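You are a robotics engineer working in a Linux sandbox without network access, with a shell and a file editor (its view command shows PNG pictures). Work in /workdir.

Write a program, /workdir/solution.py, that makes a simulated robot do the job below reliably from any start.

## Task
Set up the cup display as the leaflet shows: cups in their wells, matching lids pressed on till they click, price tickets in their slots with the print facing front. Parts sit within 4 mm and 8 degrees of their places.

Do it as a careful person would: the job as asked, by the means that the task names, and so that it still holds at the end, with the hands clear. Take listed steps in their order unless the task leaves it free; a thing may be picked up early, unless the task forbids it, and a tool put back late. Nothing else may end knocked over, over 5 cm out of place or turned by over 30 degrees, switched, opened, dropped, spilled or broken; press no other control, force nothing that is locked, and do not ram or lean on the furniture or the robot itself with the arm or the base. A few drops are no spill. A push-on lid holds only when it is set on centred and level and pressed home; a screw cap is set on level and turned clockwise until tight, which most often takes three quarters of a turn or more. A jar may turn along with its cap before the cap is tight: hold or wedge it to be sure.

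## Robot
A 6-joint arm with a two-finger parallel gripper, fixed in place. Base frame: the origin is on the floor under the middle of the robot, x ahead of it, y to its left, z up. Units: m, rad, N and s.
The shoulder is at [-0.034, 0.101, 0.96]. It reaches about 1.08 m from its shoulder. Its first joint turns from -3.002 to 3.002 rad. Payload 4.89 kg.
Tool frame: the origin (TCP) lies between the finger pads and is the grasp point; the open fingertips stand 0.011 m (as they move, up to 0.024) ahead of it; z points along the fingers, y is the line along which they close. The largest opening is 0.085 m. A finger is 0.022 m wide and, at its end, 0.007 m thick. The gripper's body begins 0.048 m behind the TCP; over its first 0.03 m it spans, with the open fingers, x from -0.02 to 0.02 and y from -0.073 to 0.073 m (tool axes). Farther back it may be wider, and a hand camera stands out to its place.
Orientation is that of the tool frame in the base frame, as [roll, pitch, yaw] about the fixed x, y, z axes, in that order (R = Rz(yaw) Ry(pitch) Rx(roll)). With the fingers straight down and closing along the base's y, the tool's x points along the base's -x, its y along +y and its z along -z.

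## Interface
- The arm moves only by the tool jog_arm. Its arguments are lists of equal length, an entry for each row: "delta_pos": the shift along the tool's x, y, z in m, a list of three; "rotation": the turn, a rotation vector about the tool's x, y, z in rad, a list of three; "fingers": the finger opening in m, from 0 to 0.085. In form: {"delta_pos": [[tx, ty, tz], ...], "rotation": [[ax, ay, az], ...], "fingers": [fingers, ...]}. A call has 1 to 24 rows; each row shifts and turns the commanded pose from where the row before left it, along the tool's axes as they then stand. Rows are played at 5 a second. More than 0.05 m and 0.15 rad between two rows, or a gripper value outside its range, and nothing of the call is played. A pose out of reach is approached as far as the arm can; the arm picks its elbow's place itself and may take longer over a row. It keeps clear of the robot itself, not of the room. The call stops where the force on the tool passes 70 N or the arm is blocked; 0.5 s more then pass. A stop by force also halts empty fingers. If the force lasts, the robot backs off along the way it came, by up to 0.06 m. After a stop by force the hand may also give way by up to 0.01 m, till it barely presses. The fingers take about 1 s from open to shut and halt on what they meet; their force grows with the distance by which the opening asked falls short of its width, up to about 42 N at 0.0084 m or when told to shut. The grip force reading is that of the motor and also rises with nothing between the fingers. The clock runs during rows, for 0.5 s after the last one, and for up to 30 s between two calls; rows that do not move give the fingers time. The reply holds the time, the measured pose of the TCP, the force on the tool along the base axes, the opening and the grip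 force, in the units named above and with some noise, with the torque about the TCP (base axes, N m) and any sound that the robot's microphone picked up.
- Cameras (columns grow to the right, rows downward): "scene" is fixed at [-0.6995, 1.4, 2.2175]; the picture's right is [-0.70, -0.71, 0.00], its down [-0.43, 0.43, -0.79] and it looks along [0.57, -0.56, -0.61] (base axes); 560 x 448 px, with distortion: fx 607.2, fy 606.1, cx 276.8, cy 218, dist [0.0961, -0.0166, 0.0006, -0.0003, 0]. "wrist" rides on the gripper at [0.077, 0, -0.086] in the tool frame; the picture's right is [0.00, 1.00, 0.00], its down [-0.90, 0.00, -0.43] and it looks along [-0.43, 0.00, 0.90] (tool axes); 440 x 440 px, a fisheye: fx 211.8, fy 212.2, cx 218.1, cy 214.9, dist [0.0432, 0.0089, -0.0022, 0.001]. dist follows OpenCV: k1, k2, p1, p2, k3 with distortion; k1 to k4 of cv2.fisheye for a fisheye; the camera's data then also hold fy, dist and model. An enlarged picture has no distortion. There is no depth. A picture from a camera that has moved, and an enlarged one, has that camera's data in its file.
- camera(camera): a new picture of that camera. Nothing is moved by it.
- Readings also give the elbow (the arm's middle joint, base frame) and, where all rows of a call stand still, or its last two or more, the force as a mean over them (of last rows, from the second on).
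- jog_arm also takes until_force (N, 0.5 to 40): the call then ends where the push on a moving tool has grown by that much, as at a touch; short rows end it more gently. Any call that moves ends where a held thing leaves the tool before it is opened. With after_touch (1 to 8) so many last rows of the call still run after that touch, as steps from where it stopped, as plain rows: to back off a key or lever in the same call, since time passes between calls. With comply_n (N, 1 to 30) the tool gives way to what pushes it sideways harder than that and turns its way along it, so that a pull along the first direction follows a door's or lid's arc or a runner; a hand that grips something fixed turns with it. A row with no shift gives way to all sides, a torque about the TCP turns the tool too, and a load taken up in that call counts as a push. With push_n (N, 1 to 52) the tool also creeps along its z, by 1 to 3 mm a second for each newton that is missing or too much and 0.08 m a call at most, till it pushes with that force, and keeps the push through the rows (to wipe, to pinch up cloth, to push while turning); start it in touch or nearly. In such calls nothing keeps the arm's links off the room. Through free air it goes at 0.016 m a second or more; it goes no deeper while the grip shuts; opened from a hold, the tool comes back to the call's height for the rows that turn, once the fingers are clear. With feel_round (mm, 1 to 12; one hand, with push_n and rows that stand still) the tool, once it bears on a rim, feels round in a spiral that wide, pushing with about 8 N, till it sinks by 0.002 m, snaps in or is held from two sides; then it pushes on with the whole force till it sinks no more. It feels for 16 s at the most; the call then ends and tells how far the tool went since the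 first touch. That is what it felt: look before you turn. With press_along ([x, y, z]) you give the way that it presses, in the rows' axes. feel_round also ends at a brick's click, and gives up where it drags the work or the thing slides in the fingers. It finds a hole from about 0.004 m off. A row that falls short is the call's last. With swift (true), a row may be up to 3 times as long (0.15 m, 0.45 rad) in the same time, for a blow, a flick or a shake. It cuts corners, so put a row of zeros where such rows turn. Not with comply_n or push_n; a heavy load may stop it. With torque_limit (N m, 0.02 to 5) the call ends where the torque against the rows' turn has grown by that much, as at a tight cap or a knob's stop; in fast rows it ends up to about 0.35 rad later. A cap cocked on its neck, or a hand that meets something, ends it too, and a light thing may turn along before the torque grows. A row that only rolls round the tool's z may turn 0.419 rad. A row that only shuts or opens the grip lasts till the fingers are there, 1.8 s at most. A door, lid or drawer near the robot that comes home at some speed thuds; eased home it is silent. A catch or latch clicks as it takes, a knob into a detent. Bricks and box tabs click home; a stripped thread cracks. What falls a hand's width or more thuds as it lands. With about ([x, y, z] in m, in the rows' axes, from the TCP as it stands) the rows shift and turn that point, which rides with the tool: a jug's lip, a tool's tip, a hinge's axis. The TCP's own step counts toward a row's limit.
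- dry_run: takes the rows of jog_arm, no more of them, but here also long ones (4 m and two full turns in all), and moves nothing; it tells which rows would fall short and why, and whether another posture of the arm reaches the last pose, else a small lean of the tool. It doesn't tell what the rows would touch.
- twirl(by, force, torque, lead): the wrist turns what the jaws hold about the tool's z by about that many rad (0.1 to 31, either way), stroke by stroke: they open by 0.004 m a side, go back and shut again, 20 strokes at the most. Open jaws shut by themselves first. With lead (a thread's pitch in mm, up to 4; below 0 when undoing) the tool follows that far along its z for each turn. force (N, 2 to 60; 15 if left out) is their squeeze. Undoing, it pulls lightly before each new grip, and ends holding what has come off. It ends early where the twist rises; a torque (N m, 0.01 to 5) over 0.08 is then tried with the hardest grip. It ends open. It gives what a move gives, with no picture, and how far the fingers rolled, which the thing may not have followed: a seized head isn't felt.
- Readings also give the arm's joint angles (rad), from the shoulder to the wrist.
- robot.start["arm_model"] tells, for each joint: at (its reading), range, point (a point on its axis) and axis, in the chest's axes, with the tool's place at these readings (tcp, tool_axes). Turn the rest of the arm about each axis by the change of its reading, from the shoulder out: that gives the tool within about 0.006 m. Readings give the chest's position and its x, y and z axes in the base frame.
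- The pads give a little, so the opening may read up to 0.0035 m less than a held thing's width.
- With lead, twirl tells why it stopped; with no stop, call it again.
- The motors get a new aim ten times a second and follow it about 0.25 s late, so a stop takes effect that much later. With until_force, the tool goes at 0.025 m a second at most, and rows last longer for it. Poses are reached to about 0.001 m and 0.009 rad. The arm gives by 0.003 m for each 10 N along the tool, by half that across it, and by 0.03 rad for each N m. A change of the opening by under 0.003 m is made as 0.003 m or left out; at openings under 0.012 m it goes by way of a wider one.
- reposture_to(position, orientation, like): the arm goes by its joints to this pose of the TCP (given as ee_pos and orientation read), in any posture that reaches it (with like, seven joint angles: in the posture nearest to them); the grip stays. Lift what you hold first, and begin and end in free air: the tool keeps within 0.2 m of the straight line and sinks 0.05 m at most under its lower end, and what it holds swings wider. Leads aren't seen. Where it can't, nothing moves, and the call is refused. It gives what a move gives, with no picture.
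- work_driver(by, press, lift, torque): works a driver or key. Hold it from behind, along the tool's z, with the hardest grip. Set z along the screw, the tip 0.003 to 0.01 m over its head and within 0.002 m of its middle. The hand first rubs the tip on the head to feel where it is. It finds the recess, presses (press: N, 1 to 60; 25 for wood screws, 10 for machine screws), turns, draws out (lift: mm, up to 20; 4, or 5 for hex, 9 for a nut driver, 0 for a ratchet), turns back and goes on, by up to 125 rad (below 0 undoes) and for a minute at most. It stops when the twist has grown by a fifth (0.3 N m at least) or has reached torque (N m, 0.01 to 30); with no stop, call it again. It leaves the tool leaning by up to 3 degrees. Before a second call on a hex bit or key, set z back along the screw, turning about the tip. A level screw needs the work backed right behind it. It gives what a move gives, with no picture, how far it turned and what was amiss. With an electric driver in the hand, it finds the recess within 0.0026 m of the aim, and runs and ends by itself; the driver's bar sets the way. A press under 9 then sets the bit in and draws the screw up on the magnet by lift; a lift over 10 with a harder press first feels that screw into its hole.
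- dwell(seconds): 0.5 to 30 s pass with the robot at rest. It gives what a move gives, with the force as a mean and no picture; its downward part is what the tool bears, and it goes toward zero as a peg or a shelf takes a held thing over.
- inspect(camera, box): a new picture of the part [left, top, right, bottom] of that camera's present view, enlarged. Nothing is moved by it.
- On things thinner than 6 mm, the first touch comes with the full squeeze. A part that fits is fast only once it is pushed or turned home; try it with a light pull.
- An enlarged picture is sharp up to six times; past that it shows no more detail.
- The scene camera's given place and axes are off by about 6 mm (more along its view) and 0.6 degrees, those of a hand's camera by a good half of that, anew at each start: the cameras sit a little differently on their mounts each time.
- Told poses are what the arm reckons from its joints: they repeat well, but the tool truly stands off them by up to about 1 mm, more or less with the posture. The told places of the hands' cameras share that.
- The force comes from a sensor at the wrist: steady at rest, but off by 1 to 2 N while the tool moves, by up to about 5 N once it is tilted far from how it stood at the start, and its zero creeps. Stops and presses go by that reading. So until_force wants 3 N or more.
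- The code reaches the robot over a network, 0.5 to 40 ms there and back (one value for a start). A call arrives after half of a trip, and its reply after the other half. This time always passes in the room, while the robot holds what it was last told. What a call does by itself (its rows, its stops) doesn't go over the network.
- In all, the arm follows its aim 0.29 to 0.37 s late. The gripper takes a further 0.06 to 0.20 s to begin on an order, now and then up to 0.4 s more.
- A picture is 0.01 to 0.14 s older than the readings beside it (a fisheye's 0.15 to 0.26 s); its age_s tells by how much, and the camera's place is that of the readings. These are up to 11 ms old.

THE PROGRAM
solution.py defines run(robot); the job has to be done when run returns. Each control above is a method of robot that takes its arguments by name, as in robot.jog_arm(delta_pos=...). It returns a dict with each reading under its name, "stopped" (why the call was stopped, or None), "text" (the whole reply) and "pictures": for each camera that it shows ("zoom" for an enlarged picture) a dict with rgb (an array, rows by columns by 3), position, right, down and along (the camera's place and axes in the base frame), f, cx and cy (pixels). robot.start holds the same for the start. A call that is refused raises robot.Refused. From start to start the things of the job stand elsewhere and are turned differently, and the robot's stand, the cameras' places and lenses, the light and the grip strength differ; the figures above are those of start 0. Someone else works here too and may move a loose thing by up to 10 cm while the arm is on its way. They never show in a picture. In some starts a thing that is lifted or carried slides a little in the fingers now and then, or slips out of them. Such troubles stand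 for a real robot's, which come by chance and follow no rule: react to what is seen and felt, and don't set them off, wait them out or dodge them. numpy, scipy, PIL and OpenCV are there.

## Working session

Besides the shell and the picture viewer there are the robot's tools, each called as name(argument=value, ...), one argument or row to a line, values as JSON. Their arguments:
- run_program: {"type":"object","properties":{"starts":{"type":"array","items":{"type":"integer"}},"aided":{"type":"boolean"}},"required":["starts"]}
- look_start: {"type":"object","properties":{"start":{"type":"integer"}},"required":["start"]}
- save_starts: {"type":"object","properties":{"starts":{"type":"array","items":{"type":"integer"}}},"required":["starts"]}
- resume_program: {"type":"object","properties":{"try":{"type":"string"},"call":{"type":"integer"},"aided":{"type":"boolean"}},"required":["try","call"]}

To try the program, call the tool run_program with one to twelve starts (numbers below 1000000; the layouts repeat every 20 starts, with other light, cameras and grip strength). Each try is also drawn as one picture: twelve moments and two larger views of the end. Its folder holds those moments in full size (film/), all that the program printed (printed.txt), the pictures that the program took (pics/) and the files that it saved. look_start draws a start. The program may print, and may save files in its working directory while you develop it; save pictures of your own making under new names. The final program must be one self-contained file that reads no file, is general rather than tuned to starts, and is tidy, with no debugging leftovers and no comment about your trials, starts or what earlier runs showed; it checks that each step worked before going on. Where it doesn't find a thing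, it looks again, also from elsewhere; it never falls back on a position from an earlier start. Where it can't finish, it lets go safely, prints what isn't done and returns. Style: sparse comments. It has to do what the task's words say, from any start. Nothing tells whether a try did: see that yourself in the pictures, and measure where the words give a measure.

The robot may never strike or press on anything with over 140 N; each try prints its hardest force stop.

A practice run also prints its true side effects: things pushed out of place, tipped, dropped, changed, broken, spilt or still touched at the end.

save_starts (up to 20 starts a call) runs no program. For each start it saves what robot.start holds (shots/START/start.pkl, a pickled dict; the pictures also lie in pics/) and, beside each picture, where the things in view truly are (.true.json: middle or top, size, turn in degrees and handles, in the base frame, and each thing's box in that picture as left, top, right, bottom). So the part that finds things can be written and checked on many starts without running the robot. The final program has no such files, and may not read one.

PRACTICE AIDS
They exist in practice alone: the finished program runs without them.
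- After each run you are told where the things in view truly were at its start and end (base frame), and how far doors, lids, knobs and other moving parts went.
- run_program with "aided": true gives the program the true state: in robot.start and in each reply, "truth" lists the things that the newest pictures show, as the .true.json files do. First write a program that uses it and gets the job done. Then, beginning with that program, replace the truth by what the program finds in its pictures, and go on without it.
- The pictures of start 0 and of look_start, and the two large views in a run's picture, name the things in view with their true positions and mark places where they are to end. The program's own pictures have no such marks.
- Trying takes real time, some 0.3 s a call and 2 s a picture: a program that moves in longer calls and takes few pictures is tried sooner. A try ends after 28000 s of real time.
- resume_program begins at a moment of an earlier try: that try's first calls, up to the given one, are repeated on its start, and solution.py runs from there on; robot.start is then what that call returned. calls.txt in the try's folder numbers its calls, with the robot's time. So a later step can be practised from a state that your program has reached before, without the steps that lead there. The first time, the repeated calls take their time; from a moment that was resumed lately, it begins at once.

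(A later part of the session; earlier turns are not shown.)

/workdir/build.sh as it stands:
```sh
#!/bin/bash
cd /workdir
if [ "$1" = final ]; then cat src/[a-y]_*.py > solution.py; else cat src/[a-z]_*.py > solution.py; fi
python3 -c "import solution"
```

```bash
cd /workdir && cat src/e_scout.py
```

```text
class Scout:
    """Takes the hand's camera about and keeps what is known of the table up to date."""

    def __init__(self, table):
        self.table, self.arm = table, table.arm
        self.lens = View(self.arm.reply["pictures"]["wrist"])
        self.camera_in_hand = self.arm.pose.inverse @ self.lens.told
        self.mount, self.white = np.zeros(6), np.ones(3)

    def view_of(self, picture):
        return View(picture, self.mount, self.arm.pose, self.arm.opening, self.white)

    def zoom(self, point, half):
        """An enlarged picture that reaches this far round the point."""
        local = (self.arm.pose @ self.camera_in_hand).inverse(point)
        reach = np.arctan(half / np.linalg.norm(local)) * self.lens.focal[0] * 1.05
        middle = np.clip(self.lens.project_local(local), reach, self.lens.size - reach)
        box = np.clip(np.r_[middle - reach, middle + reach], 0, np.tile(self.lens.size, 2))
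        reply = self.arm.call("inspect", camera="wrist", box=[int(round(v)) for v in box])
        return self.view_of(reply["pictures"]["zoom"])

    def look(self, point, half, askew, distance, slant, lean):
        """Looks at the point from about this heading, distance and slant, as near as reach and room allow."""
        yaw = self.table.facing + askew
        outward = wrap(np.arctan2(point[1], point[0]) - yaw)
        changes = product((0, 0.25, 0.5, 1), (0, 0.15, -0.15, 0.3, -0.3), (0, 0.03, 0.06, 0.12))
        for share, tilt, farther in sorted(changes, key=lambda c: c[0] * abs(outward) + abs(c[1]) + 5 * c[2]):
            axes = hand_axes(yaw + share * outward, lean + tilt)
            sight = hand_axes(yaw + share * outward, slant + tilt)[:, 2]
            hand = Pose(point - sight * (distance + farther) - axes @ self.camera_in_hand.p, axes)
            if self.table.allows(hand) and self.table.safe_height(hand, hand, WIDE_OPEN) < hand.p[2]:
                self.table.travel(hand, WIDE_OPEN)
                return self.zoom(point, half)
        raise Trouble("there is no place to look from")

    def overview(self, x, y, askew=0.0):
        slant, lean = (0.15, 0.0) if askew else (0.5, 0.25)
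        return self.look(self.table.origin([x, y, 0]), 0.2, askew, 0.33, slant, lean)

    def in_front(self, view, skip=None):
        """The known parts that stand before the camera."""
        return [part for part in self.table.parts if part is not skip and part.pose is not None
                and (part.pose.p - view.camera.p) @ view.camera.R[:, 2] > 0.05]

    def cover(self, view, skip=None, point=None):
        """Where the hand and the known parts stand in the picture; with a point, only the parts nearer than it."""
        depth = np.inf if point is None else np.linalg.norm(point - view.camera.p)
        solids = [part.pose(part.points) for part in self.in_front(view, skip)
                  if np.linalg.norm(part.pose.p - view.camera.p) < depth
                  and not (skip and skip.kind == "lid" and part is self.table.cups[skip.index])]
        return view.hand_mask | view.silhouette(*solids, grow=4)

    # The stand

    def spot_stand(self):
        """Finds the stand roughly, in a wide picture from one place after another."""
        table = self.table
        for x, y in ((0.60, 0.05), (0.66, 0.3), (0.66, -0.2), (0.45, 0.05), (0.45, 0.4), (0.45, -0.35)):
            table.travel(Pose(np.array([x, y, table.board + 0.34]), hand_axes(0, 0.25)), WIDE_OPEN)
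            view = self.view_of(self.arm.call("camera", camera="wrist")["pictures"]["wrist"])
            stand = find_white_oblong(view, table.board, table.empty_wells)
            if stand is not None:
                return stand
        raise Trouble("the stand was not found")

    def measure_stand(self, calibrate):
        """Fits the stand, and the camera's mount if asked, to four close views; says whether that worked."""
        table, views, hidden = self.table, [], []
        for y, side, lean in ((0.1, 1, 0.3), (-0.08, 1, 0.0), (-0.1, -1, 0.3), (0.08, -1, 0.0)):
            slant = lean + (0.05 if table.held else 0.3)
            views.append(self.look(table.stand([-0.02, y, UPPER_TIER]), 0.11, side * np.pi / 2, 0.24, slant, lean))
            if table.held:
                table.held.pose = self.arm.pose @ table.held.in_hand
            hidden.append(self.cover(views[-1]))
        views.append(self.overview(-0.06, 0))
        stand, mount, support = fit_stand(views, table.stand, self.mount, (14, 9, 5, 3, 2), calibrate, table.empty_wells,
                                          hidden + [self.cover(views[-1])])
        if support < 0.45:
            return False
        table.move_stand(stand)
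        if calibrate:
            self.mount, self.white = mount, white_of(views, stand)
        return True

    def find_stand(self, calibrate=False):
        if self.table.stand is not None and self.measure_stand(calibrate):
            return
        for _ in range(2):
            self.table.move_stand(self.spot_stand())
            if self.measure_stand(calibrate):
                return
        raise Trouble("the stand could not be measured")

    def sees_stand(self, view):
        """Whether the view bears out that the stand is where it was."""
        stand = self.table.stand
        local, at, normals, found = match_stand(view, stand, 5, self.table.empty_wells, self.cover(view))
        if len(local) < 12:
            return True
        errors = abs(((view.project(stand(local)) - at) * normals).sum(1)) / view.scale(stand(local.mean(0)))
        return (found & (errors < 0.0008)).mean() > 0.4

    # The parts

    def survey(self):
        self.find_stand(calibrate=True)
        views = [self.overview(-0.06, -0.32)]
        views += [self.look(self.table.origin([-0.15, y, 0.02]), 0.11, 0, 0.25, 0.7, 0.3) for y in (-0.13, 0, 0.13)]
        views.append(self.overview(-0.06, 0.32))
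        for part in self.table.parts:
            self.recognise(part, views)
        for view in views:
            self.note_clutter(view)

    def strays(self, view, index, skip=None):
        """The blobs of a colour that no known part accounts for."""
        known = [part.pose(part.points) for part in self.in_front(view, skip)
                 if abs(wrap(np.radians(HUES[part.index] - HUES[index]))) < 0.6]
        scale = view.scale(view.on_level(view.size / 2, self.table.board))
        return view.blobs(index, scale, view.silhouette(*known, grow=int(scale * 0.003) + 1))

    def note_clutter(self, view):
        """Coloured things that are no known part become obstacles."""
        table = self.table
        table.clutter = [block for block in table.clutter
                         if not view.inside(view.project(block.pose.p), block.radius * view.scale(block.pose.p))]
        for index in range(6):
            for blob in self.strays(view, index):
                points = view.on_level(cv2.findNonZero(blob)[:, 0].astype(float), table.board + 0.03)
                centre, radius = cv2.minEnclosingCircle(points[:, :2].astype(np.float32))
                middle = np.r_[centre, table.board + 0.03]
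                compact = blob.sum() > 0.8 * (radius * view.scale(middle)) ** 2
                if 0.014 < radius < 0.06 and compact and not table.on_stand(middle):
                    table.clutter.append(Block(upright(middle), (0, 0), radius + 0.008, table.board + 0.062, True))

    def recognise(self, part, views):
        """Looks among the stray blobs for the part standing upright on the board or in the rack."""
        table = self.table
        in_rack = part.kind == "ticket"
        part.floor = table.board + RACK_TOP if in_rack else -np.inf
        height = table.board + part.height / 2 + RACK_FLOOR * in_rack
        yaws = table.facing + np.radians(np.arange(-90, 90, 10)) if in_rack else [0]
        best, best_score = None, 0.5
        for view in views:
            for blob in self.strays(view, part.index, part):
                reach, middle = blob_extent(blob), view.on_level(blob_middle(blob), height)
                poses = [centred_on(view, part, upright(middle, yaw), reach) for yaw in yaws]
                costs = misfit(view, part, poses, reach)
                if costs.min() > 1.3 or table.on_stand(middle):
                    continue
                pixels = np.clip(0.003 * view.scale(middle), 3, 10)
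                fit = fit_outline(part, poses[costs.argmin()], [view], (0.005, 0.005, 0.0004, 0.002, 0.002, 0.1),
                                  reaches=(pixels, pixels * 0.7, 2.5, 2, 2))
                score = fit.support + 0.35 - 0.7 * misfit(view, part, [fit.pose], reach)[0]
                if score > best_score and fit.shown > 0.25 and coloured(view, part, fit.pose):
                    best, best_score = (fit.pose, view), score
        if best is None:
            return False
        part.pose = read_print(part, best[0], [best[1]], upright_only=True) if in_rack else best[0]
        part.home = part.home or part.pose
        return True

    def locate(self, part, point):
        """Looks closely from two sides for the part near the point, however it lies."""
        table = self.table
        views = [self.look(point, 0.07, askew, 0.24, 0.6, 0.25) for askew in (0.7, -0.7)]
        if self.recognise(part, views):
            return True
        place = table.place_of(part)
        guesses = [place] if np.linalg.norm(place.p - point) < 0.04 else []
        blobs = [min(self.strays(view, part.index, part), default=None,
                     key=lambda blob: np.linalg.norm(blob_middle(blob) - view.project(point))) for view in views]
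        middle, miss = point, np.inf
        if all(blob is not None for blob in blobs):
            middle, miss = triangulate(views, [blob_middle(blob) for blob in blobs])
        level = table.level_at(middle)
        part.floor = level if level > table.board else -np.inf
        if miss < 0.02 and abs(middle[2] - table.board - 0.04) < 0.07:
            guesses += likely_poses(part, views, blobs, middle)
        hidden = [self.cover(view, part, middle) for view in views]
        fits = [fit_outline(part, guess, views, [0.005] * 3 + [0.2] * 3, hidden=hidden, reaches=(12, 8, 5, 3, 2, 2))
                for guess in guesses]
        fits = [fit for fit in fits if fit.support > LEAST_SUPPORT[part.kind]
                and all(coloured(view, part, fit.pose, mask) for view, mask in zip(views, hidden))]
        if fits:
            pose = max(fits, key=lambda fit: fit.support).pose
            part.pose = levelled(part, read_print(part, pose, views) if part.kind == "ticket" else pose, level)
        return bool(fits)

    def search(self, part):
        """Looks for a part whose place is not known: round where it was last seen, then all over the table."""
        table = self.table
        place = table.place_of(part).p
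        last = place if part.last_seen is None else part.last_seen
        if part.last_seen is not None and np.linalg.norm(last - place) < 0.04 and self.locate(part, place):
            return
        near = table.origin.inverse(last)[:2]
        spots = sorted(product((-0.12, 0.1), (-0.38, -0.13, 0.13, 0.38)), key=lambda spot: np.linalg.norm(spot - near))
        tried = []
        for spot, askew in [(near, 0), (near, -np.pi / 2), *product(spots, [0]), *product(spots, [-np.pi / 2])]:
            try:
                view = self.overview(*spot, askew)
                points = [view.on_level(blob_middle(blob), table.board + 0.015) for blob in self.strays(view, part.index)]
                found = self.recognise(part, [view])
                for point in sorted(points, key=lambda point: np.linalg.norm(point - last))[:3]:
                    if not found and sum(np.linalg.norm(point - other) < 0.03 for other in tried) < 2:
                        tried.append(point)
                        found = self.locate(part, point)
            except Trouble:
                continue
            if found:
                self.note_clutter(view)
                return
        raise Trouble("it was not found")

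    def confirm(self, part, trusted):
        """Measures a resting part from where the hand is; says whether it is there."""
        view = self.zoom(part.pose.p, 0.045 if part.kind == "ticket" else 0.075)
        for attempt in range(2):
            standing = part.kind == "ticket" and part.pose.R[2, 2] > 0.8
            spread = (0.004, 0.004, 0.0004, 0.003, 0.05 if standing else 0.003, 0.05)
            fit = fit_outline(part, part.pose, [view], spread, part.pose.R if standing else np.eye(3),
                              hidden=[self.cover(view, part, part.pose.p)], reaches=(9, 6, 4, 2.5, 2))
            if fit.support > 0.5 and coloured(view, part, fit.pose):
                part.pose = fit.pose
                if part.kind != "ticket":
                    self.note_clutter(view)
                return True
            if trusted and coloured(view, part, part.pose):
                return True
            if attempt or part.kind == "ticket" or not self.recognise(part, [view]):
                return False

    def front_view(self, y, half):
        return self.look(self.table.stand([-0.05, y, 0.035]), half, 0, 0.15 + half, 0.85, 0.45)

    def seated(self, part, view):
        """Whether the view shows the part in its place."""
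        table = self.table
        place = table.place_of(part)
        part.floor = table.level_at(place.p)
        spread = (0.001, 0.003, 0.003, 0.1, 0.03, 0.02) if part.kind == "ticket" else (0.002, 0.002, 0.001, 0.02, 0.02, 0.002)
        fit = fit_outline(part, place, [view], spread, place.R, hidden=[self.cover(view, part, place.p)],
                          reaches=(10, 7, 4, 2.5, 2))
        pose = read_print(part, fit.pose, [view]) if part.kind == "ticket" else fit.pose
        if fit.support > LEAST_SUPPORT[part.kind] and coloured(view, part, pose) and table.in_place(part, pose):
            part.pose = pose
            return True
        return False
```

```bash
cd /workdir && cat src/f_job.py src/z_debug.py; cat ed.py dev.py; ./build.sh
```

```text
# By kind: how deep a part goes in, the force that tells of a touch, the step of the search, and how short it may stop.
SEATING = {"cup": (WELL_DEPTH, 3, (0.0012, 0.0012), 0.0025),
           "lid": (LID_HEIGHT - LID_ABOVE_RIM, 3, (0.001, 0.001), 0.002),
           "ticket": (SLOT_DEPTH, 4, (0.0005, 0.0008), 0.003)}
SEARCH = [(0, 0), (1, 0), (-1, 0), (0, 0), (0, 1), (0, -1), (1.4, 1.4), (-1.4, -1.4), (1.4, -1.4), (-1.4, 1.4)]


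class Job:
    def __init__(self, robot):
        self.arm = Arm(robot)
        self.table = Table(self.arm)
        self.scout = Scout(self.table)
        self.grasp = None
        self.failures = Counter()

    def pick(self, part, least_room):
        """Takes the part up, unless it turns out to be in its place already; says whether it did."""
        table, heading, searched = self.table, None, False
        for _ in range(7):
            if part.pose is None:
                self.scout.search(part)
                searched = True
                if table.in_place(part, part.pose):
                    return False
            planned = table.plan(part, heading, least_room)
            hand, opening = planned.hand, planned.wide + 0.016
            rise = max(0.06 if part.height < 0.02 else 0.045, table.safe_height(hand, hand, opening) - hand.p[2])
            table.travel(hand.shifted(UP * rise), opening)
            if not self.scout.confirm(part, searched):
                part.forget()
                continue
            heading = heading_of(hand.R)[0]
            self.grasp = table.plan(part, heading, least_room)
            change = hand.twist_to(self.grasp.hand)
            if np.linalg.norm(change[:3]) > 0.006 or np.linalg.norm(change[3:]) > 0.15:
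                continue
            if self.close_on(self.grasp, rise):
                middle = self.arm.pose.inverse(part.pose.p)
                part.in_hand, part.floor = Pose(middle * [1, 0, 1], self.grasp.in_hand.R), -np.inf
                return True
            self.arm.move(self.grasp.hand.shifted(UP * rise), step=0.012)
            point = part.pose.p
            part.forget()
            searched = self.scout.locate(part, point)
        raise Trouble("it could not be taken")

    def close_on(self, grasp, rise):
        """Comes down round the part and shuts the fingers; says whether they hold it."""
        arm, hand = self.arm, grasp.hand
        arm.move(hand.shifted(UP * (rise - 0.008)), fingers=grasp.wide, step=0.004)
        if arm.move(hand.shifted(UP * 0.004 * grasp.touches_down), step=0.005, until_force=5):
            return False
        if grasp.touches_down:
            arm.feel(-UP * 0.01, 3, step=0.001)
            arm.move(arm.aim.shifted(hand.R[2, 2] * UP * (tip_reach(grasp.wide) - tip_reach(grasp.width))), rest=1)
        elif np.linalg.norm(arm.pose.p - hand.p) > 0.0009:
            arm.move(hand, rest=1)
        arm.grip(grasp.tight, rows=4)
        if grasp.holds_at(arm.opening):
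            return True
        arm.grip(grasp.wide)
        return False

    def carry(self, part, pose):
        self.table.travel(pose @ part.in_hand.inverse)

    def weigh_grip(self, part):
        """Measures how the held part lies in the hand; gives the view and whether the measure can be trusted."""
        hand = self.arm.pose
        part.pose = hand @ part.in_hand
        if not self.grasp.holds_at(self.arm.opening):
            raise Trouble("it has left the fingers")
        view = self.scout.zoom(part.pose.p, 0.05)
        if self.grasp.thin:
            shift = ticket_shift(view, part.pose)
            pose = part.pose if shift is None else part.pose @ upright(shift)
            trusted = shift is not None and abs(shift[1]) < 0.0013
        else:
            fit = fit_outline(part, part.pose, [view], (0.001, 0.0007, 0.0007, 0.01, 0.015, 0.005), hand.R)
            loose = fit_outline(part, part.pose, [view], (0.005, 0.0007, 0.005, 0.02, 0.2, 0.005), hand.R,
                                reaches=(16, 12, 8, 5, 3, 2, 2))
            fit = loose if loose.support > fit.support + 0.08 else fit
            pose, trusted = fit.pose if fit.support > 0.4 else part.pose, True
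        part.in_hand, part.pose = hand.inverse @ pose, pose
        return view, trusted

    def square_up(self, part):
        """Stands a ticket that has slid in the fingers on the tier before its slot, and grips it afresh."""
        arm, table = self.arm, self.table
        part.in_hand = self.grasp.in_hand
        standing = table.place_of(part).shifted(table.stand.R @ [-0.009, 0, SLOT_DEPTH])
        hand = standing @ part.in_hand.inverse
        self.carry(part, standing.shifted(UP * 0.016))
        if not arm.feel(-UP * 0.026, 3):
            raise Trouble("it meets nothing")
        arm.move(hand.shifted(UP * max(arm.aim.p[2] - hand.p[2] - 0.004, 0)), fingers=self.grasp.slack, rest=2, free=False)
        arm.move(hand, step=0.002, until_force=4)
        arm.grip(self.grasp.tight)

    def sink(self, part, goal, depth, force):
        """Lowers the held part from this far above the goal; gives how far short of it the part stopped."""
        arm = self.arm
        above = goal.shifted(UP * depth) @ part.in_hand.inverse
        if self.table.room(goal @ part.in_hand.inverse, self.grasp.slack, self.table.blocks()) < -0.002:
            raise Trouble("the hand has no room to put it in")
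        if not arm.move(Pose(np.r_[above.p[:2], arm.aim.p[2]], above.R)) and not arm.move(above, step=0.004, until_force=force):
            arm.centre_over(above)
            if not arm.feel(-UP * (depth + 0.006), force):
                if part.kind == "lid":
                    self.table.cups[part.index].forget()
                raise Trouble("it meets nothing")
        if not self.grasp.holds_at(arm.opening):
            raise Trouble("it has left the fingers")
        return (arm.pose @ part.in_hand).p[2] - goal.p[2]

    def insert(self, part):
        table, arm = self.table, self.arm
        depth, force, step, slack = SEATING[part.kind]
        turned = table.place_of(part).inverse @ self.grasp.goal
        stand_checks = 2

        def hover():
            self.carry(part, (table.place_of(part) @ turned).shifted(UP * (depth + 0.016)))
            return self.weigh_grip(part)

        for count, offset in enumerate(SEARCH):
            view, trusted = hover()
            if stand_checks and not self.scout.sees_stand(view):
                stand_checks -= 1
                self.scout.find_stand()
                view, trusted = hover()
            if self.grasp.thin and (not trusted or count == 3):
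                self.square_up(part)
                hover()
            arm.sounds.clear()
            goal = (table.place_of(part) @ turned).shifted(table.stand.R @ np.r_[np.multiply(offset, step), 0])
            if self.sink(part, goal, depth + 0.003, force) < slack:
                break
            arm.rise(0.008)
        else:
            raise Trouble("it does not go in")
        if part.kind == "lid":
            resting = arm.aim
            arm.feel(-UP * 0.009, 16, step=0.0015)
            arm.move(resting.shifted(-UP * 0.001), rest=1, free=False)
        self.let_go(part)

    def let_go(self, part):
        part.pose, part.in_hand = self.arm.pose @ part.in_hand, None
        self.arm.grip(self.grasp.slack)
        self.arm.rise(0.04)

    def set_down(self, part, pose):
        self.carry(part, pose.shifted(UP * 0.025))
        self.weigh_grip(part)
        self.carry(part, pose.shifted(UP * 0.02))
        self.arm.feel(-UP * 0.035, 3)
        self.let_go(part)
        part.forget()

    def press_home(self, lid):
        """Presses on a lid with the fingertips till it clicks."""
        arm, table = self.arm, self.table
        hand = Pose(lid.pose(UP * LID_HEIGHT / 2) + UP * (tip_reach(0.02) + 0.004), hand_axes(table.facing - np.pi / 2))
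        for force in (22, 28):
            if any("snap" in sound or "click" in sound for sound in arm.sounds):
                break
            table.travel(hand.shifted(UP * 0.015), 0.02)
            arm.move(hand, step=0.01)
            arm.feel(-UP * 0.022, force)
            arm.move(hand.shifted(UP * 0.03), step=0.012, rest=1)

    def check(self, part):
        place = self.table.place_of(part)
        view = self.scout.front_view(row_y(part.index), 0.05) if part.kind == "ticket" else self.scout.zoom(place.p, 0.045)
        if not self.scout.seated(part, view):
            part.forget()
            raise Trouble("it does not sit in its place")

    def install(self, part, least_room):
        for _ in range(5):
            if not self.pick(part, least_room):
                self.arm.sounds.clear()
                break
            if self.grasp.final:
                self.insert(part)
                self.check(part)
                break
            self.set_down(part, self.grasp.goal)
        else:
            raise Trouble("it does not come to lie within the hand's reach")
        if part.kind == "lid":
            self.press_home(part)
        part.placed = True

    def free_hand(self):
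        """Puts down what the hand still holds, and clears the fingers."""
        part = self.table.held
        if part and self.grasp.holds_at(self.arm.opening):
            self.arm.rise(0.02)
            pose = self.table.parking(part, self.grasp.slack)
            with suppress(Trouble):
                if pose:
                    self.set_down(part, pose)
        if self.table.held:
            if self.grasp.holds_at(self.arm.opening):
                self.arm.feel(-UP * 0.25, 3, step=0.005)
            self.let_go(part)
            part.forget()

    def pending(self, parts):
        return [part for part in reversed(parts) if not part.placed and self.failures[part] < 6
                and (part.kind != "lid" or self.table.cups[part.index].placed)]

    def complete(self, parts):
        """Works through the parts in rounds, so that one that is hemmed in waits for the others to make room."""
        while self.pending(parts):
            for part in self.pending(parts):
                try:
                    self.install(part, 0.002 if self.failures[part] < 3 else -0.002)
                except Trouble as trouble:
                    print(f"{part.name}: {trouble}")
                    self.failures[part] += 1
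                    self.free_hand()

    def review(self):
        """Looks the display over from the front, and forgets what is no longer in place."""
        table = self.table
        for pair in ((0, 1), (2, 3), (4, 5)):
            middle = np.mean([row_y(i) for i in pair])
            view = self.scout.front_view(middle, 0.09)
            if not self.scout.sees_stand(view):
                self.scout.find_stand()
                view = self.scout.front_view(middle, 0.09)
            for part in table.lids + table.tickets:
                if part.index in pair and part.placed and not self.scout.seated(part, view):
                    part.forget()

    def work(self):
        table = self.table
        self.scout.survey()
        for reviews_left in (2, 1, 0):
            for parts in (table.cups, table.lids, table.tickets):
                self.complete(parts)
            if reviews_left:
                self.review()
            if not self.pending(table.parts):
                break

    def withdraw(self):
        self.free_hand()
        point = self.arm.aim.p if self.table.stand is None else self.table.stand([-0.15, 0, 0.25])
        self.table.travel(Pose(point, hand_axes(0)), WIDE_OPEN)


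def run(robot):
    job = Job(robot)
    for step in (job.work, job.withdraw):
        try:
            step()
        except Trouble as trouble:
            print(f"Stopped: {trouble}")
    missing = [part.name for part in job.table.parts if not part.placed]
    print("Not done: " + ", ".join(missing) if missing else "The display is set up.")


import pickle as _pk, time as _tm, os as _os, traceback as _tb
np.set_printoptions(precision=2, suppress=True, linewidth=200)
_REC = []
_LINES = []
def _log(*a): _LINES.append(' '.join(str(x) for x in a))
_print = print
def print(*a):
    _log('>>', *a); _print(' '.join(str(x) for x in a)[:110])
class _Rec:
    def __init__(s, r): s._r = r; s.start = r.start; s.Refused = r.Refused; _REC.append(('start', {}, dict(r.start)))
    def __getattr__(s, n):
        f = getattr(s._r, n)
        def g(**kw):
            rep = f(**kw); _REC.append((n, kw, dict(rep)))
            if rep.get('stopped') and 'as much as was asked' not in rep['stopped'] or rep.get('heard'):
                _log('   !', len(_REC) - 1, rep.get('t'), rep.get('ee_pos'), (rep.get('stopped') or '')[:60], rep.get('heard'))
            return rep
        return g
def _wrap(cls, name, fmt, before=lambda *a: None):
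    f = getattr(cls, name)
    def g(self, *a, **k):
        pre = before(self, *a); n = len(_FITS)
        r = f(self, *a, **k)
        try: _log('  [%d %.0fs] %s' % (len(_REC) - 1, self.arm.reply['t'], name), fmt(self, r, pre, _FITS[n:], *a))
        except Exception as e: _log('  logerr', name, repr(e))
        return r
    setattr(cls, name, g)
_FITS = []
_fo = fit_outline
def fit_outline(*a, **k):
    f = _fo(*a, **k); _FITS.append(f); return f
_fs = fit_stand
def fit_stand(*a, **k):
    r = _fs(*a, **k); _log('     fit_stand', _ps(r[0]), 'sup %.2f' % r[2]); return r
def _tw(a, b): t = a.twist_to(b); return '%s %s' % (t[:3] * 1e3, np.degrees(t[3:]).round(1))
def _ps(p): return None if p is None else '%s %s' % (p.p * 1e3, np.degrees(turn_vector(p.R)).round(1))
def _sup(F): return [round(float(f.support), 2) for f in F]
_wrap(Scout, 'survey', lambda s, r, pre, F: '%s mount %s white %s\n' % (_ps(s.table.stand), s.mount * 1e3, s.white * 100) + ' '.join('%s:%s' % (p.name[0] + p.kind[0], None if p.pose is None else (p.pose.p[:2] * 1e3).round().astype(int)) for p in s.table.parts) + ' clutter %s' % [((b.pose.p[:2] * 1e3).round().tolist(), round(b.radius * 1e3)) for b in s.table.clutter])
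_wrap(Scout, 'confirm', lambda s, r, pre, F, p, t: '%s %s sup %s %s' % (p.name, r, _sup(F), _ps(F[-1].pose)))
_wrap(Scout, 'search', lambda s, r, pre, F, p: '%s %s' % (p.name, _ps(p.pose)))
_wrap(Scout, 'locate', lambda s, r, pre, F, p, pt: '%s at %s %s sup %s %s' % (p.name, pt * 1e3, r, _sup(F), _ps(p.pose)))
_wrap(Scout, 'sees_stand', lambda s, r, pre, F, v: r)
_wrap(Job, 'pick', lambda s, r, pre, F, p, lr: '%s w %.4f f %.0f yaw %.0f lean %.0f final %s in_hand %s' % (p.name, s.arm.opening, s.arm.reply['finger_force'], np.degrees(heading_of(s.arm.pose.R)[0]), -np.degrees(heading_of(s.arm.pose.R)[1][1]), s.grasp.final, _ps(p.in_hand)))
_wrap(Job, 'close_on', lambda s, r, pre, F, g, rise: '%s w %.4f rise %.0f' % (r, s.arm.opening, rise * 1e3))
_wrap(Job, 'weigh_grip', lambda s, r, pre, F, p: '%s w %.4f sup %s change %s' % (r[1], s.arm.opening, _sup(F), _tw(pre, p.in_hand)), lambda s, p: p.in_hand)
_wrap(Job, 'sink', lambda s, r, pre, F, p, g, *a: 'short %.1f off %s F %s' % (r * 1e3, ((s.arm.pose @ p.in_hand).p - s.table.place_of(p).p)[:2] * 1e3, s.arm.reply['contact_force']))
_wrap(Job, 'square_up', lambda s, r, pre, F, p: 'w %.4f' % s.arm.opening)
_wrap(Job, 'set_down', lambda s, r, pre, F, p, g: _ps(g))
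_wrap(Job, 'press_home', lambda s, r, pre, F, p: '%s calls %d' % (s.arm.sounds, len(_REC) - pre), lambda s, p: len(_REC))
_wrap(Scout, 'seated', lambda s, r, pre, F, p, v: '%s %s sup %.2f %s' % (p.name, r, F[-1].support, _tw(s.table.place_of(p), F[-1].pose)))
_run = run
def run(robot):
    t = _tm.process_time()
    try: _run(_Rec(robot))
    except Exception: _log(_tb.format_exc()); raise
    finally:
        _log('cpu %.1f s' % (_tm.process_time() - t))
        open('log.txt', 'w').write('\n'.join(_LINES) + '\n')
        _pk.dump(_REC, open('rec.pkl', 'wb'))
import os; os.chdir('/workdir')
H,V,A,T,S,J,Z=['src/%s.py'%n for n in 'a_head b_vision c_arm d_table e_scout f_job z_debug'.split()]
def sub(f,a,b,n=1):
    s=open(f).read(); assert s.count(a)>=1,(f,a); open(f,'w').write(s.replace(a,b) if n==0 else s.replace(a,b,n))
def between(f,a,b,new):
    s=open(f).read(); i=s.index(a); j=s.index(b,i); open(f,'w').write(s[:i]+new+s[j:])
import re,glob,os,importlib,sys,numpy as np,cv2
from rec import load
from pv import pic,sheet
src=''.join(open(f).read() for f in sorted(glob.glob('/workdir/src/[a-y]_*.py')))
exec(compile(src,'sol','exec'),globals())
np.set_printoptions(precision=2,suppress=True,linewidth=200)
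def log(run):
    f=f'/workdir/runs/{run}/log.txt'
    return open(f if os.path.exists(f) else f'/workdir/runs/{run}/printed.txt').read().splitlines()
def nums(s): return np.array(s.split(),float)
def pose_of(a,b): return Pose(nums(a)/1e3,turn(np.radians(nums(b))))
def calib(run,R=None):
    for l in log(run):
        m=re.search(r'survey \[(.*?)\] \[(.*?)\] mount \[(.*?)\] (?:hue|white \[(.*?)\])',l)
        if m:
            cal=[pose_of(m.group(1),m.group(2)),nums(m.group(3))/1e3,np.ones(3)]
            if m.group(4): cal[2]=nums(m.group(4))/100
            else:
                R=R or load(run); ins=[i for i,r in enumerate(R) if r[0]=='inspect']
                cal[2]=white_of([view_at(R,i,cal) for i in (ins[3:7] if run<'010' else ins[:5])],cal[0])
            return cal
def hand_at(R,i):
    r=R[i][2]
    while 'ee_pos' not in r: i-=1; r=R[i][2]
    return Pose(np.array(r['ee_pos']),Rotation.from_euler('xyz',r['orientation']).as_matrix()),r['opening']
def view_at(R,i,cal):
    h,o=hand_at(R,i); return View(pic(R,i),cal[1],h,o,cal[2])
def held(run,kind='ticket'):
    out=[];last=None
    for l in log(run):
        m=re.search(r'pick (\w+) (\w+) .* in_hand \[(.*?)\] \[(.*?)\]',l)
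        if m: last=(Part(m.group(2),COLOURS.index(m.group(1))),pose_of(m.group(3),m.group(4)))
        m=re.search(r'\[(\d+) \d+s\] weigh_grip',l)
        if m and last:
            if last[0].kind==kind: out.append((int(m.group(1)),)+last)
            last=None
    return out
def runs(pat): return [os.path.basename(d) for d in sorted(glob.glob('/workdir/runs/'+pat))]
PAL=np.uint8([[255,255,0],[255,0,0],[0,200,0],[255,128,0],[0,80,255],[170,0,255],[60,60,60]])
def painted(v): return PAL[v.labels]
class FakeRobot:
    Refused=RuntimeError
    def __init__(s,R): s.start=R[0][2]
def fake_job(R,cal):
    job=Job(FakeRobot(R)); job.table.stand=cal[0]; job.table.origin=upright(cal[0].p,job.table.facing); job.scout.mount=cal[1]; job.scout.white=cal[2]; return job
```

run_program(
  starts=[8,9,6,10,0,14,16,17],
)

```text
start 8: the program ran to its end; ended at 601 s after 350 calls; force stops 0; side effects: none; picture: runs/013_start8/film.png
truly, at the start (base frame, m): yellow cup middle [0.605, 0.44, 0.749], turned -90.0 degrees; red cup middle [0.52, 0.357, 0.752], turned -90.0 degrees; green cup middle [0.69, 0.357, 0.754], turned -90.0 degrees; orange cup middle [0.52, 0.44, 0.757], turned -90.0 degrees; blue cup middle [0.69, 0.44, 0.76], turned -90.0 degrees; purple cup middle [0.605, 0.357, 0.762], turned -90.0 degrees; yellow price ticket middle [0.517, 0.115, 0.752], turned -90.0 degrees; red price ticket middle [0.517, -0.016, 0.752], turned -90.0 degrees; green price ticket middle [0.517, 0.245, 0.752], turned -90.0 degrees; orange price ticket middle [0.517, -0.081, 0.752], turned -90.0 degrees; blue price ticket middle [0.517, 0.049, 0.752], turned -90.0 degrees; purple price ticket middle [0.517, 0.18, 0.752], turned -90.0 degrees; yellow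 lid middle [0.515, -0.278, 0.737], turned -90.0 degrees; red lid middle [0.689, -0.278, 0.737], turned -90.0 degrees; green lid middle [0.602, -0.193, 0.737], turned -90.0 degrees; orange lid middle [0.689, -0.193, 0.737], turned -90.0 degrees
truly, at the end (base frame, m): yellow cup middle [0.671, 0.251, 0.771], turned -128.0 degrees; red cup middle [0.671, 0.183, 0.774], turned -90.0 degrees; green cup middle [0.671, 0.115, 0.776], turned -90.0 degrees; orange cup middle [0.67, 0.048, 0.779], turned -88.0 degrees; blue cup middle [0.671, -0.02, 0.782], turned -149.0 degrees; purple cup middle [0.672, -0.088, 0.784], turned -89.0 degrees; yellow price ticket middle [0.601, 0.252, 0.755], turned -90.0 degrees; red price ticket middle [0.601, 0.184, 0.755], turned -90.0 degrees; green price ticket middle [0.601, 0.116, 0.755], turned -90.0 degrees; orange price ticket middle [0.601, 0.048, 0.755], turned -90.0 degrees; blue price ticket middle [0.601, -0.02, 0.755], turned -90.0 degrees; purple price ticket middle [0.601, -0.088, 0.755], turned -90.0 degrees; yellow lid middle [0.671, 0.251, 0.787], turned -146.0 degrees; red lid middle [0.671, 0.183, 0.792], turned -71.0 degrees; green lid middle [0.671, 0.115, 0.797], turned -90.0 degrees; orange lid middle [0.67, 0.048, 0.803], turned -129.0 degrees
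blue cup: the hand has no room to take it
blue cup: the hand has no room to take it
blue cup: the hand has no room to take it
yellow ticket: it could not be taken
The display is set up.

start 9: the program ran to its end; ended at 462 s after 265 calls; force stops 0; side effects: none; picture: runs/013_start9/film.png
truly, at the start (base frame, m): yellow cup middle [0.655, 0.49, 0.749], turned -90.0 degrees; red cup middle [0.569, 0.388, 0.752], turned -157.0 degrees; green cup middle [0.74, 0.407, 0.754], turned -90.0 degrees; orange cup middle [0.58, 0.508, 0.757], turned -117.0 degrees; blue cup middle [0.74, 0.49, 0.76], turned -90.0 degrees; purple cup middle [0.655, 0.407, 0.762], turned -90.0 degrees; yellow price ticket middle [0.567, 0.165, 0.752], turned -90.0 degrees; red price ticket middle [0.567, 0.034, 0.752], turned -90.0 degrees; green price ticket middle [0.567, 0.295, 0.752], turned -90.0 degrees; orange price ticket middle [0.567, -0.031, 0.752], turned -90.0 degrees; blue price ticket middle [0.567, 0.099, 0.752], turned -90.0 degrees; purple price ticket middle [0.567, 0.23, 0.752], turned -90.0 degrees; yellow lid middle [0.582, -0.241, 0.737], turned 166.0 degrees; red lid middle [0.739, -0.228, 0.737], turned -90.0 degrees; green lid middle [0.652, -0.143, 0.737], turned -90.0 degrees; orange lid middle [0.739, -0.143, 0.737], turned -90.0 degrees
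truly, at the end (base frame, m): yellow cup middle [0.72, 0.301, 0.771], turned -160.0 degrees; red cup middle [0.721, 0.233, 0.774], turned -157.0 degrees; green cup middle [0.72, 0.165, 0.776], turned -89.0 degrees; orange cup middle [0.722, 0.099, 0.779], turned -116.0 degrees; blue cup middle [0.74, 0.49, 0.76], turned -90.0 degrees; purple cup middle [0.722, -0.037, 0.784], turned -91.0 degrees; yellow price ticket middle [0.652, 0.302, 0.755], turned -90.0 degrees; red price ticket middle [0.651, 0.234, 0.755], turned -90.0 degrees; green price ticket middle [0.651, 0.166, 0.755], turned -90.0 degrees; orange price ticket middle [0.651, 0.098, 0.755], turned -90.0 degrees; blue price ticket middle [0.567, 0.099, 0.752], turned -90.0 degrees; purple price ticket middle [0.651, -0.038, 0.755], turned -90.0 degrees; yellow lid middle [0.72, 0.301, 0.787], turned 116.0 degrees; red lid middle [0.721, 0.233, 0.792], turned -79.0 degrees; green lid middle [0.72, 0.165, 0.797], turned -89.0 degrees; orange lid middle [0.722, 0.099, 0.803], turned -130.0 degrees
blue cup: the hand has no room to take it
blue cup: the hand has no room to take it
blue cup: the hand has no room to take it
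blue cup: the hand has no room to take it
blue cup: the hand has no room to take it
blue cup: the hand has no room to take it
blue ticket: the hand has no room to take it
blue ticket: the hand has no room to take it
blue ticket: the hand has no room to take it
blue ticket: the hand has no room to take it
blue ticket: the hand has no room to take it
blue ticket: the hand has no room to take it
Not done: blue cup, blue lid, blue ticket

start 6: the program ran to its end; ended at 483 s after 286 calls; force stops 0; side effects: none; picture: runs/013_start6/film.png
truly, at the start (base frame, m): yellow cup middle [0.655, 0.39, 0.749], turned -90.0 degrees; red cup middle [0.57, 0.307, 0.752], turned -90.0 degrees; green cup middle [0.754, 0.321, 0.754], turned -56.0 degrees; orange cup middle [0.561, 0.378, 0.757], turned -9.0 degrees; blue cup middle [0.74, 0.39, 0.76], turned -90.0 degrees; purple cup middle [0.655, 0.307, 0.762], turned -90.0 degrees; yellow price ticket middle [0.567, 0.065, 0.752], turned -90.0 degrees; red price ticket middle [0.567, -0.066, 0.752], turned -90.0 degrees; green price ticket middle [0.567, 0.195, 0.752], turned -90.0 degrees; orange price ticket middle [0.567, -0.131, 0.752], turned -90.0 degrees; blue price ticket middle [0.567, -0.001, 0.752], turned -90.0 degrees; purple price ticket middle [0.567, 0.13, 0.752], turned -90.0 degrees; yellow lid middle [0.565, -0.328, 0.737], turned -90.0 degrees; red lid middle [0.739, -0.328, 0.737], turned -90.0 degrees; green lid middle [0.652, -0.243, 0.737], turned -90.0 degrees; orange lid middle [0.739, -0.243, 0.737], turned -90.0 degrees
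truly, at the end (base frame, m): yellow cup middle [0.721, 0.201, 0.771], turned -138.0 degrees; red cup middle [0.721, 0.134, 0.774], turned -90.0 degrees; green cup middle [0.721, 0.065, 0.776], turned -55.0 degrees; orange cup middle [0.72, -0.002, 0.779], turned -9.0 degrees; blue cup middle [0.74, 0.39, 0.76], turned -90.0 degrees; purple cup middle [0.722, -0.137, 0.784], turned -88.0 degrees; yellow price ticket middle [0.651, 0.201, 0.755], turned -90.0 degrees; red price ticket middle [0.65, 0.134, 0.755], turned -90.0 degrees; green price ticket middle [0.651, 0.066, 0.755], turned -90.0 degrees; orange price ticket middle [0.651, -0.001, 0.755], turned -90.0 degrees; blue price ticket middle [0.651, -0.069, 0.755], turned -90.0 degrees; purple price ticket middle [0.651, -0.138, 0.755], turned -90.0 degrees; yellow lid middle [0.721, 0.201, 0.787], turned -146.0 degrees; red lid middle [0.721, 0.134, 0.792], turned -80.0 degrees; green lid middle [0.721, 0.065, 0.797], turned -90.0 degrees; orange lid middle [0.72, -0.002, 0.803], turned -119.0 degrees
blue cup: the hand has no room to take it
blue cup: the hand has no room to take it
blue cup: the hand has no room to take it
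blue cup: the hand has no room to take it
blue cup: the hand has no room to take it
blue cup: the hand has no room to take it
Not done: blue cup, blue lid

start 10: the program ran to its end; ended at 808 s after 460 calls; force stops 0; side effects: none; picture: runs/013_start10/film.png
truly, at the start (base frame, m): yellow cup middle [0.545, 0.33, 0.749], turned -72.0 degrees; red cup middle [0.47, 0.257, 0.752], turned -90.0 degrees; green cup middle [0.64, 0.257, 0.754], turned -90.0 degrees; orange cup middle [0.47, 0.34, 0.757], turned -90.0 degrees; blue cup middle [0.64, 0.34, 0.76], turned -90.0 degrees; purple cup middle [0.555, 0.257, 0.762], turned -90.0 degrees; yellow price ticket middle [0.467, 0.015, 0.752], turned -90.0 degrees; red price ticket middle [0.467, -0.116, 0.752], turned -90.0 degrees; green price ticket middle [0.467, 0.145, 0.752], turned -90.0 degrees; orange price ticket middle [0.467, -0.181, 0.752], turned -90.0 degrees; blue price ticket middle [0.467, -0.051, 0.752], turned -90.0 degrees; purple price ticket middle [0.467, 0.08, 0.752], turned -90.0 degrees; yellow lid middle [0.465, -0.378, 0.737], turned -90.0 degrees; red lid middle [0.639, -0.378, 0.737], turned -90.0 degrees; green lid middle [0.552, -0.293, 0.737], turned -90.0 degrees; orange lid middle [0.639, -0.293, 0.737], turned -90.0 degrees
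truly, at the end (base frame, m): yellow cup middle [0.62, 0.153, 0.771], turned -72.0 degrees; red cup middle [0.62, 0.084, 0.774], turned -90.0 degrees; green cup middle [0.621, 0.016, 0.776], turned -90.0 degrees; orange cup middle [0.621, -0.051, 0.779], turned -90.0 degrees; blue cup middle [0.62, -0.12, 0.782], turned -139.0 degrees; purple cup middle [0.622, -0.187, 0.784], turned -89.0 degrees; yellow price ticket middle [0.551, 0.152, 0.755], turned -90.0 degrees; red price ticket middle [0.551, 0.084, 0.755], turned -90.0 degrees; green price ticket middle [0.551, 0.016, 0.755], turned -90.0 degrees; orange price ticket middle [0.551, -0.052, 0.755], turned -90.0 degrees; blue price ticket middle [0.551, -0.119, 0.755], turned -90.0 degrees; purple price ticket middle [0.551, -0.187, 0.755], turned -90.0 degrees; yellow lid middle [0.62, 0.153, 0.787], turned -149.0 degrees; red lid middle [0.62, 0.084, 0.792], turned -79.0 degrees; green lid middle [0.621, 0.016, 0.797], turned -180.0 degrees; orange lid middle [0.621, -0.051, 0.803], turned -130.0 degrees
blue cup: the hand has no room to take it
blue cup: the hand has no room to take it
blue cup: the hand has no room to take it
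purple ticket: the way was cut short: stopped in row 4: the held thing left the tool; the commanded pose is no
yellow ticket: it could not be taken
yellow ticket: it could not be taken
yellow ticket: it could not be taken
The display is set up.

start 0: the program ran to its end; ended at 501 s after 311 calls; force stops 0; side effects: none; picture: runs/013_start0/film.png
truly, at the start (base frame, m): yellow cup middle [0.555, 0.49, 0.749], turned -90.0 degrees; red cup middle [0.47, 0.407, 0.752], turned -90.0 degrees; green cup middle [0.626, 0.389, 0.754], turned 16.0 degrees; orange cup middle [0.468, 0.481, 0.757], turned -63.0 degrees; blue cup middle [0.64, 0.49, 0.76], turned -90.0 degrees; purple cup middle [0.555, 0.407, 0.762], turned -90.0 degrees; yellow price ticket middle [0.467, 0.165, 0.752], turned -90.0 degrees; red price ticket middle [0.467, 0.034, 0.752], turned -90.0 degrees; green price ticket middle [0.467, 0.295, 0.752], turned -90.0 degrees; orange price ticket middle [0.467, -0.031, 0.752], turned -90.0 degrees; blue price ticket middle [0.467, 0.099, 0.752], turned -90.0 degrees; purple price ticket middle [0.467, 0.23, 0.752], turned -90.0 degrees; yellow lid middle [0.465, -0.228, 0.737], turned -90.0 degrees; red lid middle [0.639, -0.228, 0.737], turned -90.0 degrees; green lid middle [0.552, -0.143, 0.737], turned -90.0 degrees; orange lid middle [0.639, -0.143, 0.737], turned -90.0 degrees
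truly, at the end (base frame, m): red cup middle [0.62, 0.233, 0.774], turned -91.0 degrees; green cup middle [0.621, 0.167, 0.776], turned 15.0 degrees; orange cup middle [0.621, 0.099, 0.779], turned -63.0 degrees; blue cup middle [0.621, 0.03, 0.782], turned -90.0 degrees; purple cup middle [0.622, -0.037, 0.784], turned -80.0 degrees; yellow price ticket middle [0.551, 0.301, 0.755], turned -90.0 degrees; red price ticket middle [0.551, 0.234, 0.755], turned -90.0 degrees; green price ticket middle [0.551, 0.166, 0.755], turned -90.0 degrees; orange price ticket middle [0.552, 0.099, 0.755], turned -90.0 degrees; blue price ticket middle [0.552, 0.03, 0.755], turned -90.0 degrees; purple price ticket middle [0.551, -0.037, 0.755], turned -90.0 degrees; yellow lid middle [0.621, 0.302, 0.787], turned -90.0 degrees; red lid middle [0.62, 0.233, 0.792], turned -70.0 degrees; green lid middle [0.621, 0.167, 0.797], turned -90.0 degrees; orange lid middle [0.621, 0.099, 0.803], turned -130.0 degrees; blue lid middle [0.621, 0.03, 0.808], turned -90.0 degrees
The display is set up.

start 14: the program ran to its end; ended at 503 s after 296 calls; force stops 0; side effects: none; picture: runs/013_start14/film.png
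truly, at the start (base frame, m): yellow cup middle [0.655, 0.44, 0.749], turned -90.0 degrees; red cup middle [0.57, 0.357, 0.752], turned -90.0 degrees; green cup middle [0.74, 0.357, 0.754], turned -90.0 degrees; orange cup middle [0.57, 0.44, 0.757], turned -90.0 degrees; blue cup middle [0.745, 0.459, 0.76], turned -104.0 degrees; purple cup middle [0.655, 0.357, 0.762], turned -90.0 degrees; yellow price ticket middle [0.567, 0.115, 0.752], turned -90.0 degrees; red price ticket middle [0.567, -0.016, 0.752], turned -90.0 degrees; green price ticket middle [0.567, 0.245, 0.752], turned -90.0 degrees; orange price ticket middle [0.567, -0.081, 0.752], turned -90.0 degrees; blue price ticket middle [0.567, 0.049, 0.752], turned -90.0 degrees; purple price ticket middle [0.567, 0.18, 0.752], turned -90.0 degrees; yellow lid middle [0.569, -0.293, 0.737], turned -168.0 degrees; red lid middle [0.739, -0.278, 0.737], turned -90.0 degrees; green lid middle [0.652, -0.193, 0.737], turned -90.0 degrees; orange lid middle [0.739, -0.193, 0.737], turned -90.0 degrees
truly, at the end (base frame, m): yellow cup middle [0.722, 0.251, 0.771], turned -135.0 degrees; red cup middle [0.721, 0.184, 0.774], turned -97.0 degrees; green cup middle [0.721, 0.116, 0.776], turned -90.0 degrees; orange cup middle [0.721, 0.048, 0.779], turned -90.0 degrees; blue cup middle [0.745, 0.459, 0.76], turned -104.0 degrees; purple cup middle [0.722, -0.088, 0.784], turned -90.0 degrees; yellow price ticket middle [0.651, 0.251, 0.755], turned -90.0 degrees; red price ticket middle [0.651, 0.184, 0.755], turned -90.0 degrees; green price ticket middle [0.651, 0.116, 0.755], turned -90.0 degrees; orange price ticket middle [0.651, 0.048, 0.755], turned -90.0 degrees; blue price ticket middle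 [0.651, -0.02, 0.755], turned -90.0 degrees; purple price ticket middle [0.651, -0.088, 0.755], turned -90.0 degrees; yellow lid middle [0.722, 0.251, 0.787], turned 122.0 degrees; red lid middle [0.721, 0.184, 0.792], turned -70.0 degrees; green lid middle [0.721, 0.116, 0.797], turned -78.0 degrees; orange lid middle [0.721, 0.048, 0.803], turned -130.0 degrees
blue cup: the hand has no room to take it
blue cup: the hand has no room to take it
blue cup: the hand has no room to take it
blue cup: the hand has no room to take it
blue cup: the hand has no room to take it
blue cup: the hand has no room to take it
blue ticket: the hand has no room to take it
Not done: blue cup, blue lid

start 16: the program ran to its end; ended at 531 s after 331 calls; force stops 0; side effects: none; picture: runs/013_start16/film.png
truly, at the start (base frame, m): yellow cup middle [0.705, 0.44, 0.749], turned -90.0 degrees; red cup middle [0.62, 0.357, 0.752], turned -90.0 degrees; green cup middle [0.79, 0.357, 0.754], turned -90.0 degrees; orange cup middle [0.62, 0.44, 0.757], turned -90.0 degrees; blue cup middle [0.782, 0.46, 0.76], turned -69.0 degrees; purple cup middle [0.705, 0.357, 0.762], turned -90.0 degrees; yellow price ticket middle [0.617, 0.115, 0.752], turned -90.0 degrees; red price ticket middle [0.617, -0.016, 0.752], turned -90.0 degrees; green price ticket middle [0.617, 0.245, 0.752], turned -90.0 degrees; orange price ticket middle [0.617, -0.081, 0.752], turned -90.0 degrees; blue price ticket middle [0.617, 0.049, 0.752], turned -90.0 degrees; purple price ticket middle [0.617, 0.18, 0.752], turned -90.0 degrees; yellow lid middle [0.637, -0.285, 0.737], turned 86.0 degrees; red lid middle [0.789, -0.278, 0.737], turned -90.0 degrees; green lid middle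 [0.715, -0.189, 0.737], turned -99.0 degrees; orange lid middle [0.789, -0.193, 0.737], turned -90.0 degrees
truly, at the end (base frame, m): yellow cup middle [0.771, 0.251, 0.771], turned -90.0 degrees; red cup middle [0.771, 0.183, 0.774], turned -90.0 degrees; green cup middle [0.771, 0.115, 0.776], turned -90.0 degrees; orange cup middle [0.77, 0.048, 0.779], turned -89.0 degrees; blue cup middle [0.771, -0.019, 0.782], turned -69.0 degrees; purple cup middle [0.772, -0.087, 0.784], turned -89.0 degrees; yellow price ticket middle [0.701, 0.252, 0.755], turned -90.0 degrees; red price ticket middle [0.701, 0.184, 0.755], turned -90.0 degrees; green price ticket middle [0.701, 0.116, 0.755], turned -90.0 degrees; orange price ticket middle [0.701, 0.048, 0.755], turned -90.0 degrees; blue price ticket middle [0.701, -0.02, 0.755], turned -90.0 degrees; purple price ticket middle [0.701, -0.087, 0.755], turned -90.0 degrees; yellow lid middle [0.771, 0.251, 0.787], turned 36.0 degrees; red lid middle [0.771, 0.183, 0.792], turned -79.0 degrees; green lid middle [0.771, 0.115, 0.797], turned -99.0 degrees; orange lid middle [0.77, 0.048, 0.803], turned -149.0 degrees
The display is set up.

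start 17: the program ran to its end; ended at 42 s after 27 calls; force stops 0; side effects: none; picture: runs/013_start17/film.png
truly, at the start (base frame, m): yellow cup middle [0.76, 0.426, 0.749], turned -90.0 degrees; red cup middle [0.67, 0.357, 0.752], turned -90.0 degrees; green cup middle [0.84, 0.357, 0.754], turned -90.0 degrees; orange cup middle [0.67, 0.44, 0.757], turned -90.0 degrees; blue cup middle [0.84, 0.44, 0.76], turned -90.0 degrees; purple cup middle [0.755, 0.357, 0.762], turned -90.0 degrees; yellow price ticket middle [0.667, 0.115, 0.752], turned -90.0 degrees; red price ticket middle [0.667, -0.016, 0.752], turned -90.0 degrees; green price ticket middle [0.667, 0.245, 0.752], turned -90.0 degrees; orange price ticket middle [0.667, -0.081, 0.752], turned -90.0 degrees; blue price ticket middle [0.667, 0.049, 0.752], turned -90.0 degrees; purple price ticket middle [0.667, 0.18, 0.752], turned -90.0 degrees; yellow lid middle [0.665, -0.278, 0.737], turned -90.0 degrees; red lid middle [0.839, -0.278, 0.737], turned -90.0 degrees; green lid middle [0.752, -0.193, 0.737], turned -90.0 degrees; orange lid middle [0.839, -0.193, 0.737], turned -90.0 degrees
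truly, at the end (base frame, m): yellow cup middle [0.76, 0.426, 0.749], turned -90.0 degrees; red cup middle [0.67, 0.357, 0.752], turned -90.0 degrees; green cup middle [0.84, 0.357, 0.754], turned -90.0 degrees; orange cup middle [0.67, 0.44, 0.757], turned -90.0 degrees; blue cup middle [0.84, 0.44, 0.76], turned -90.0 degrees; purple cup middle [0.755, 0.357, 0.762], turned -90.0 degrees; yellow price ticket middle [0.667, 0.115, 0.752], turned -90.0 degrees; red price ticket middle [0.667, -0.016, 0.752], turned -90.0 degrees; green price ticket middle [0.667, 0.245, 0.752], turned -90.0 degrees; orange price ticket middle [0.667, -0.081, 0.752], turned -90.0 degrees; blue price ticket middle [0.667, 0.049, 0.752], turned -90.0 degrees; purple price ticket middle [0.667, 0.18, 0.752], turned -90.0 degrees; yellow lid middle [0.665, -0.278, 0.737], turned -90.0 degrees; red lid middle [0.839, -0.278, 0.737], turned -90.0 degrees; green lid middle [0.752, -0.193, 0.737], turned -90.0 degrees; orange lid middle [0.839, -0.193, 0.737], turned -90.0 degrees
Stopped: the stand could not be measured
Not done: yellow cup, red cup, green cup, orange cup, blue cup, purple cup, yellow lid, red lid, green lid, or
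```

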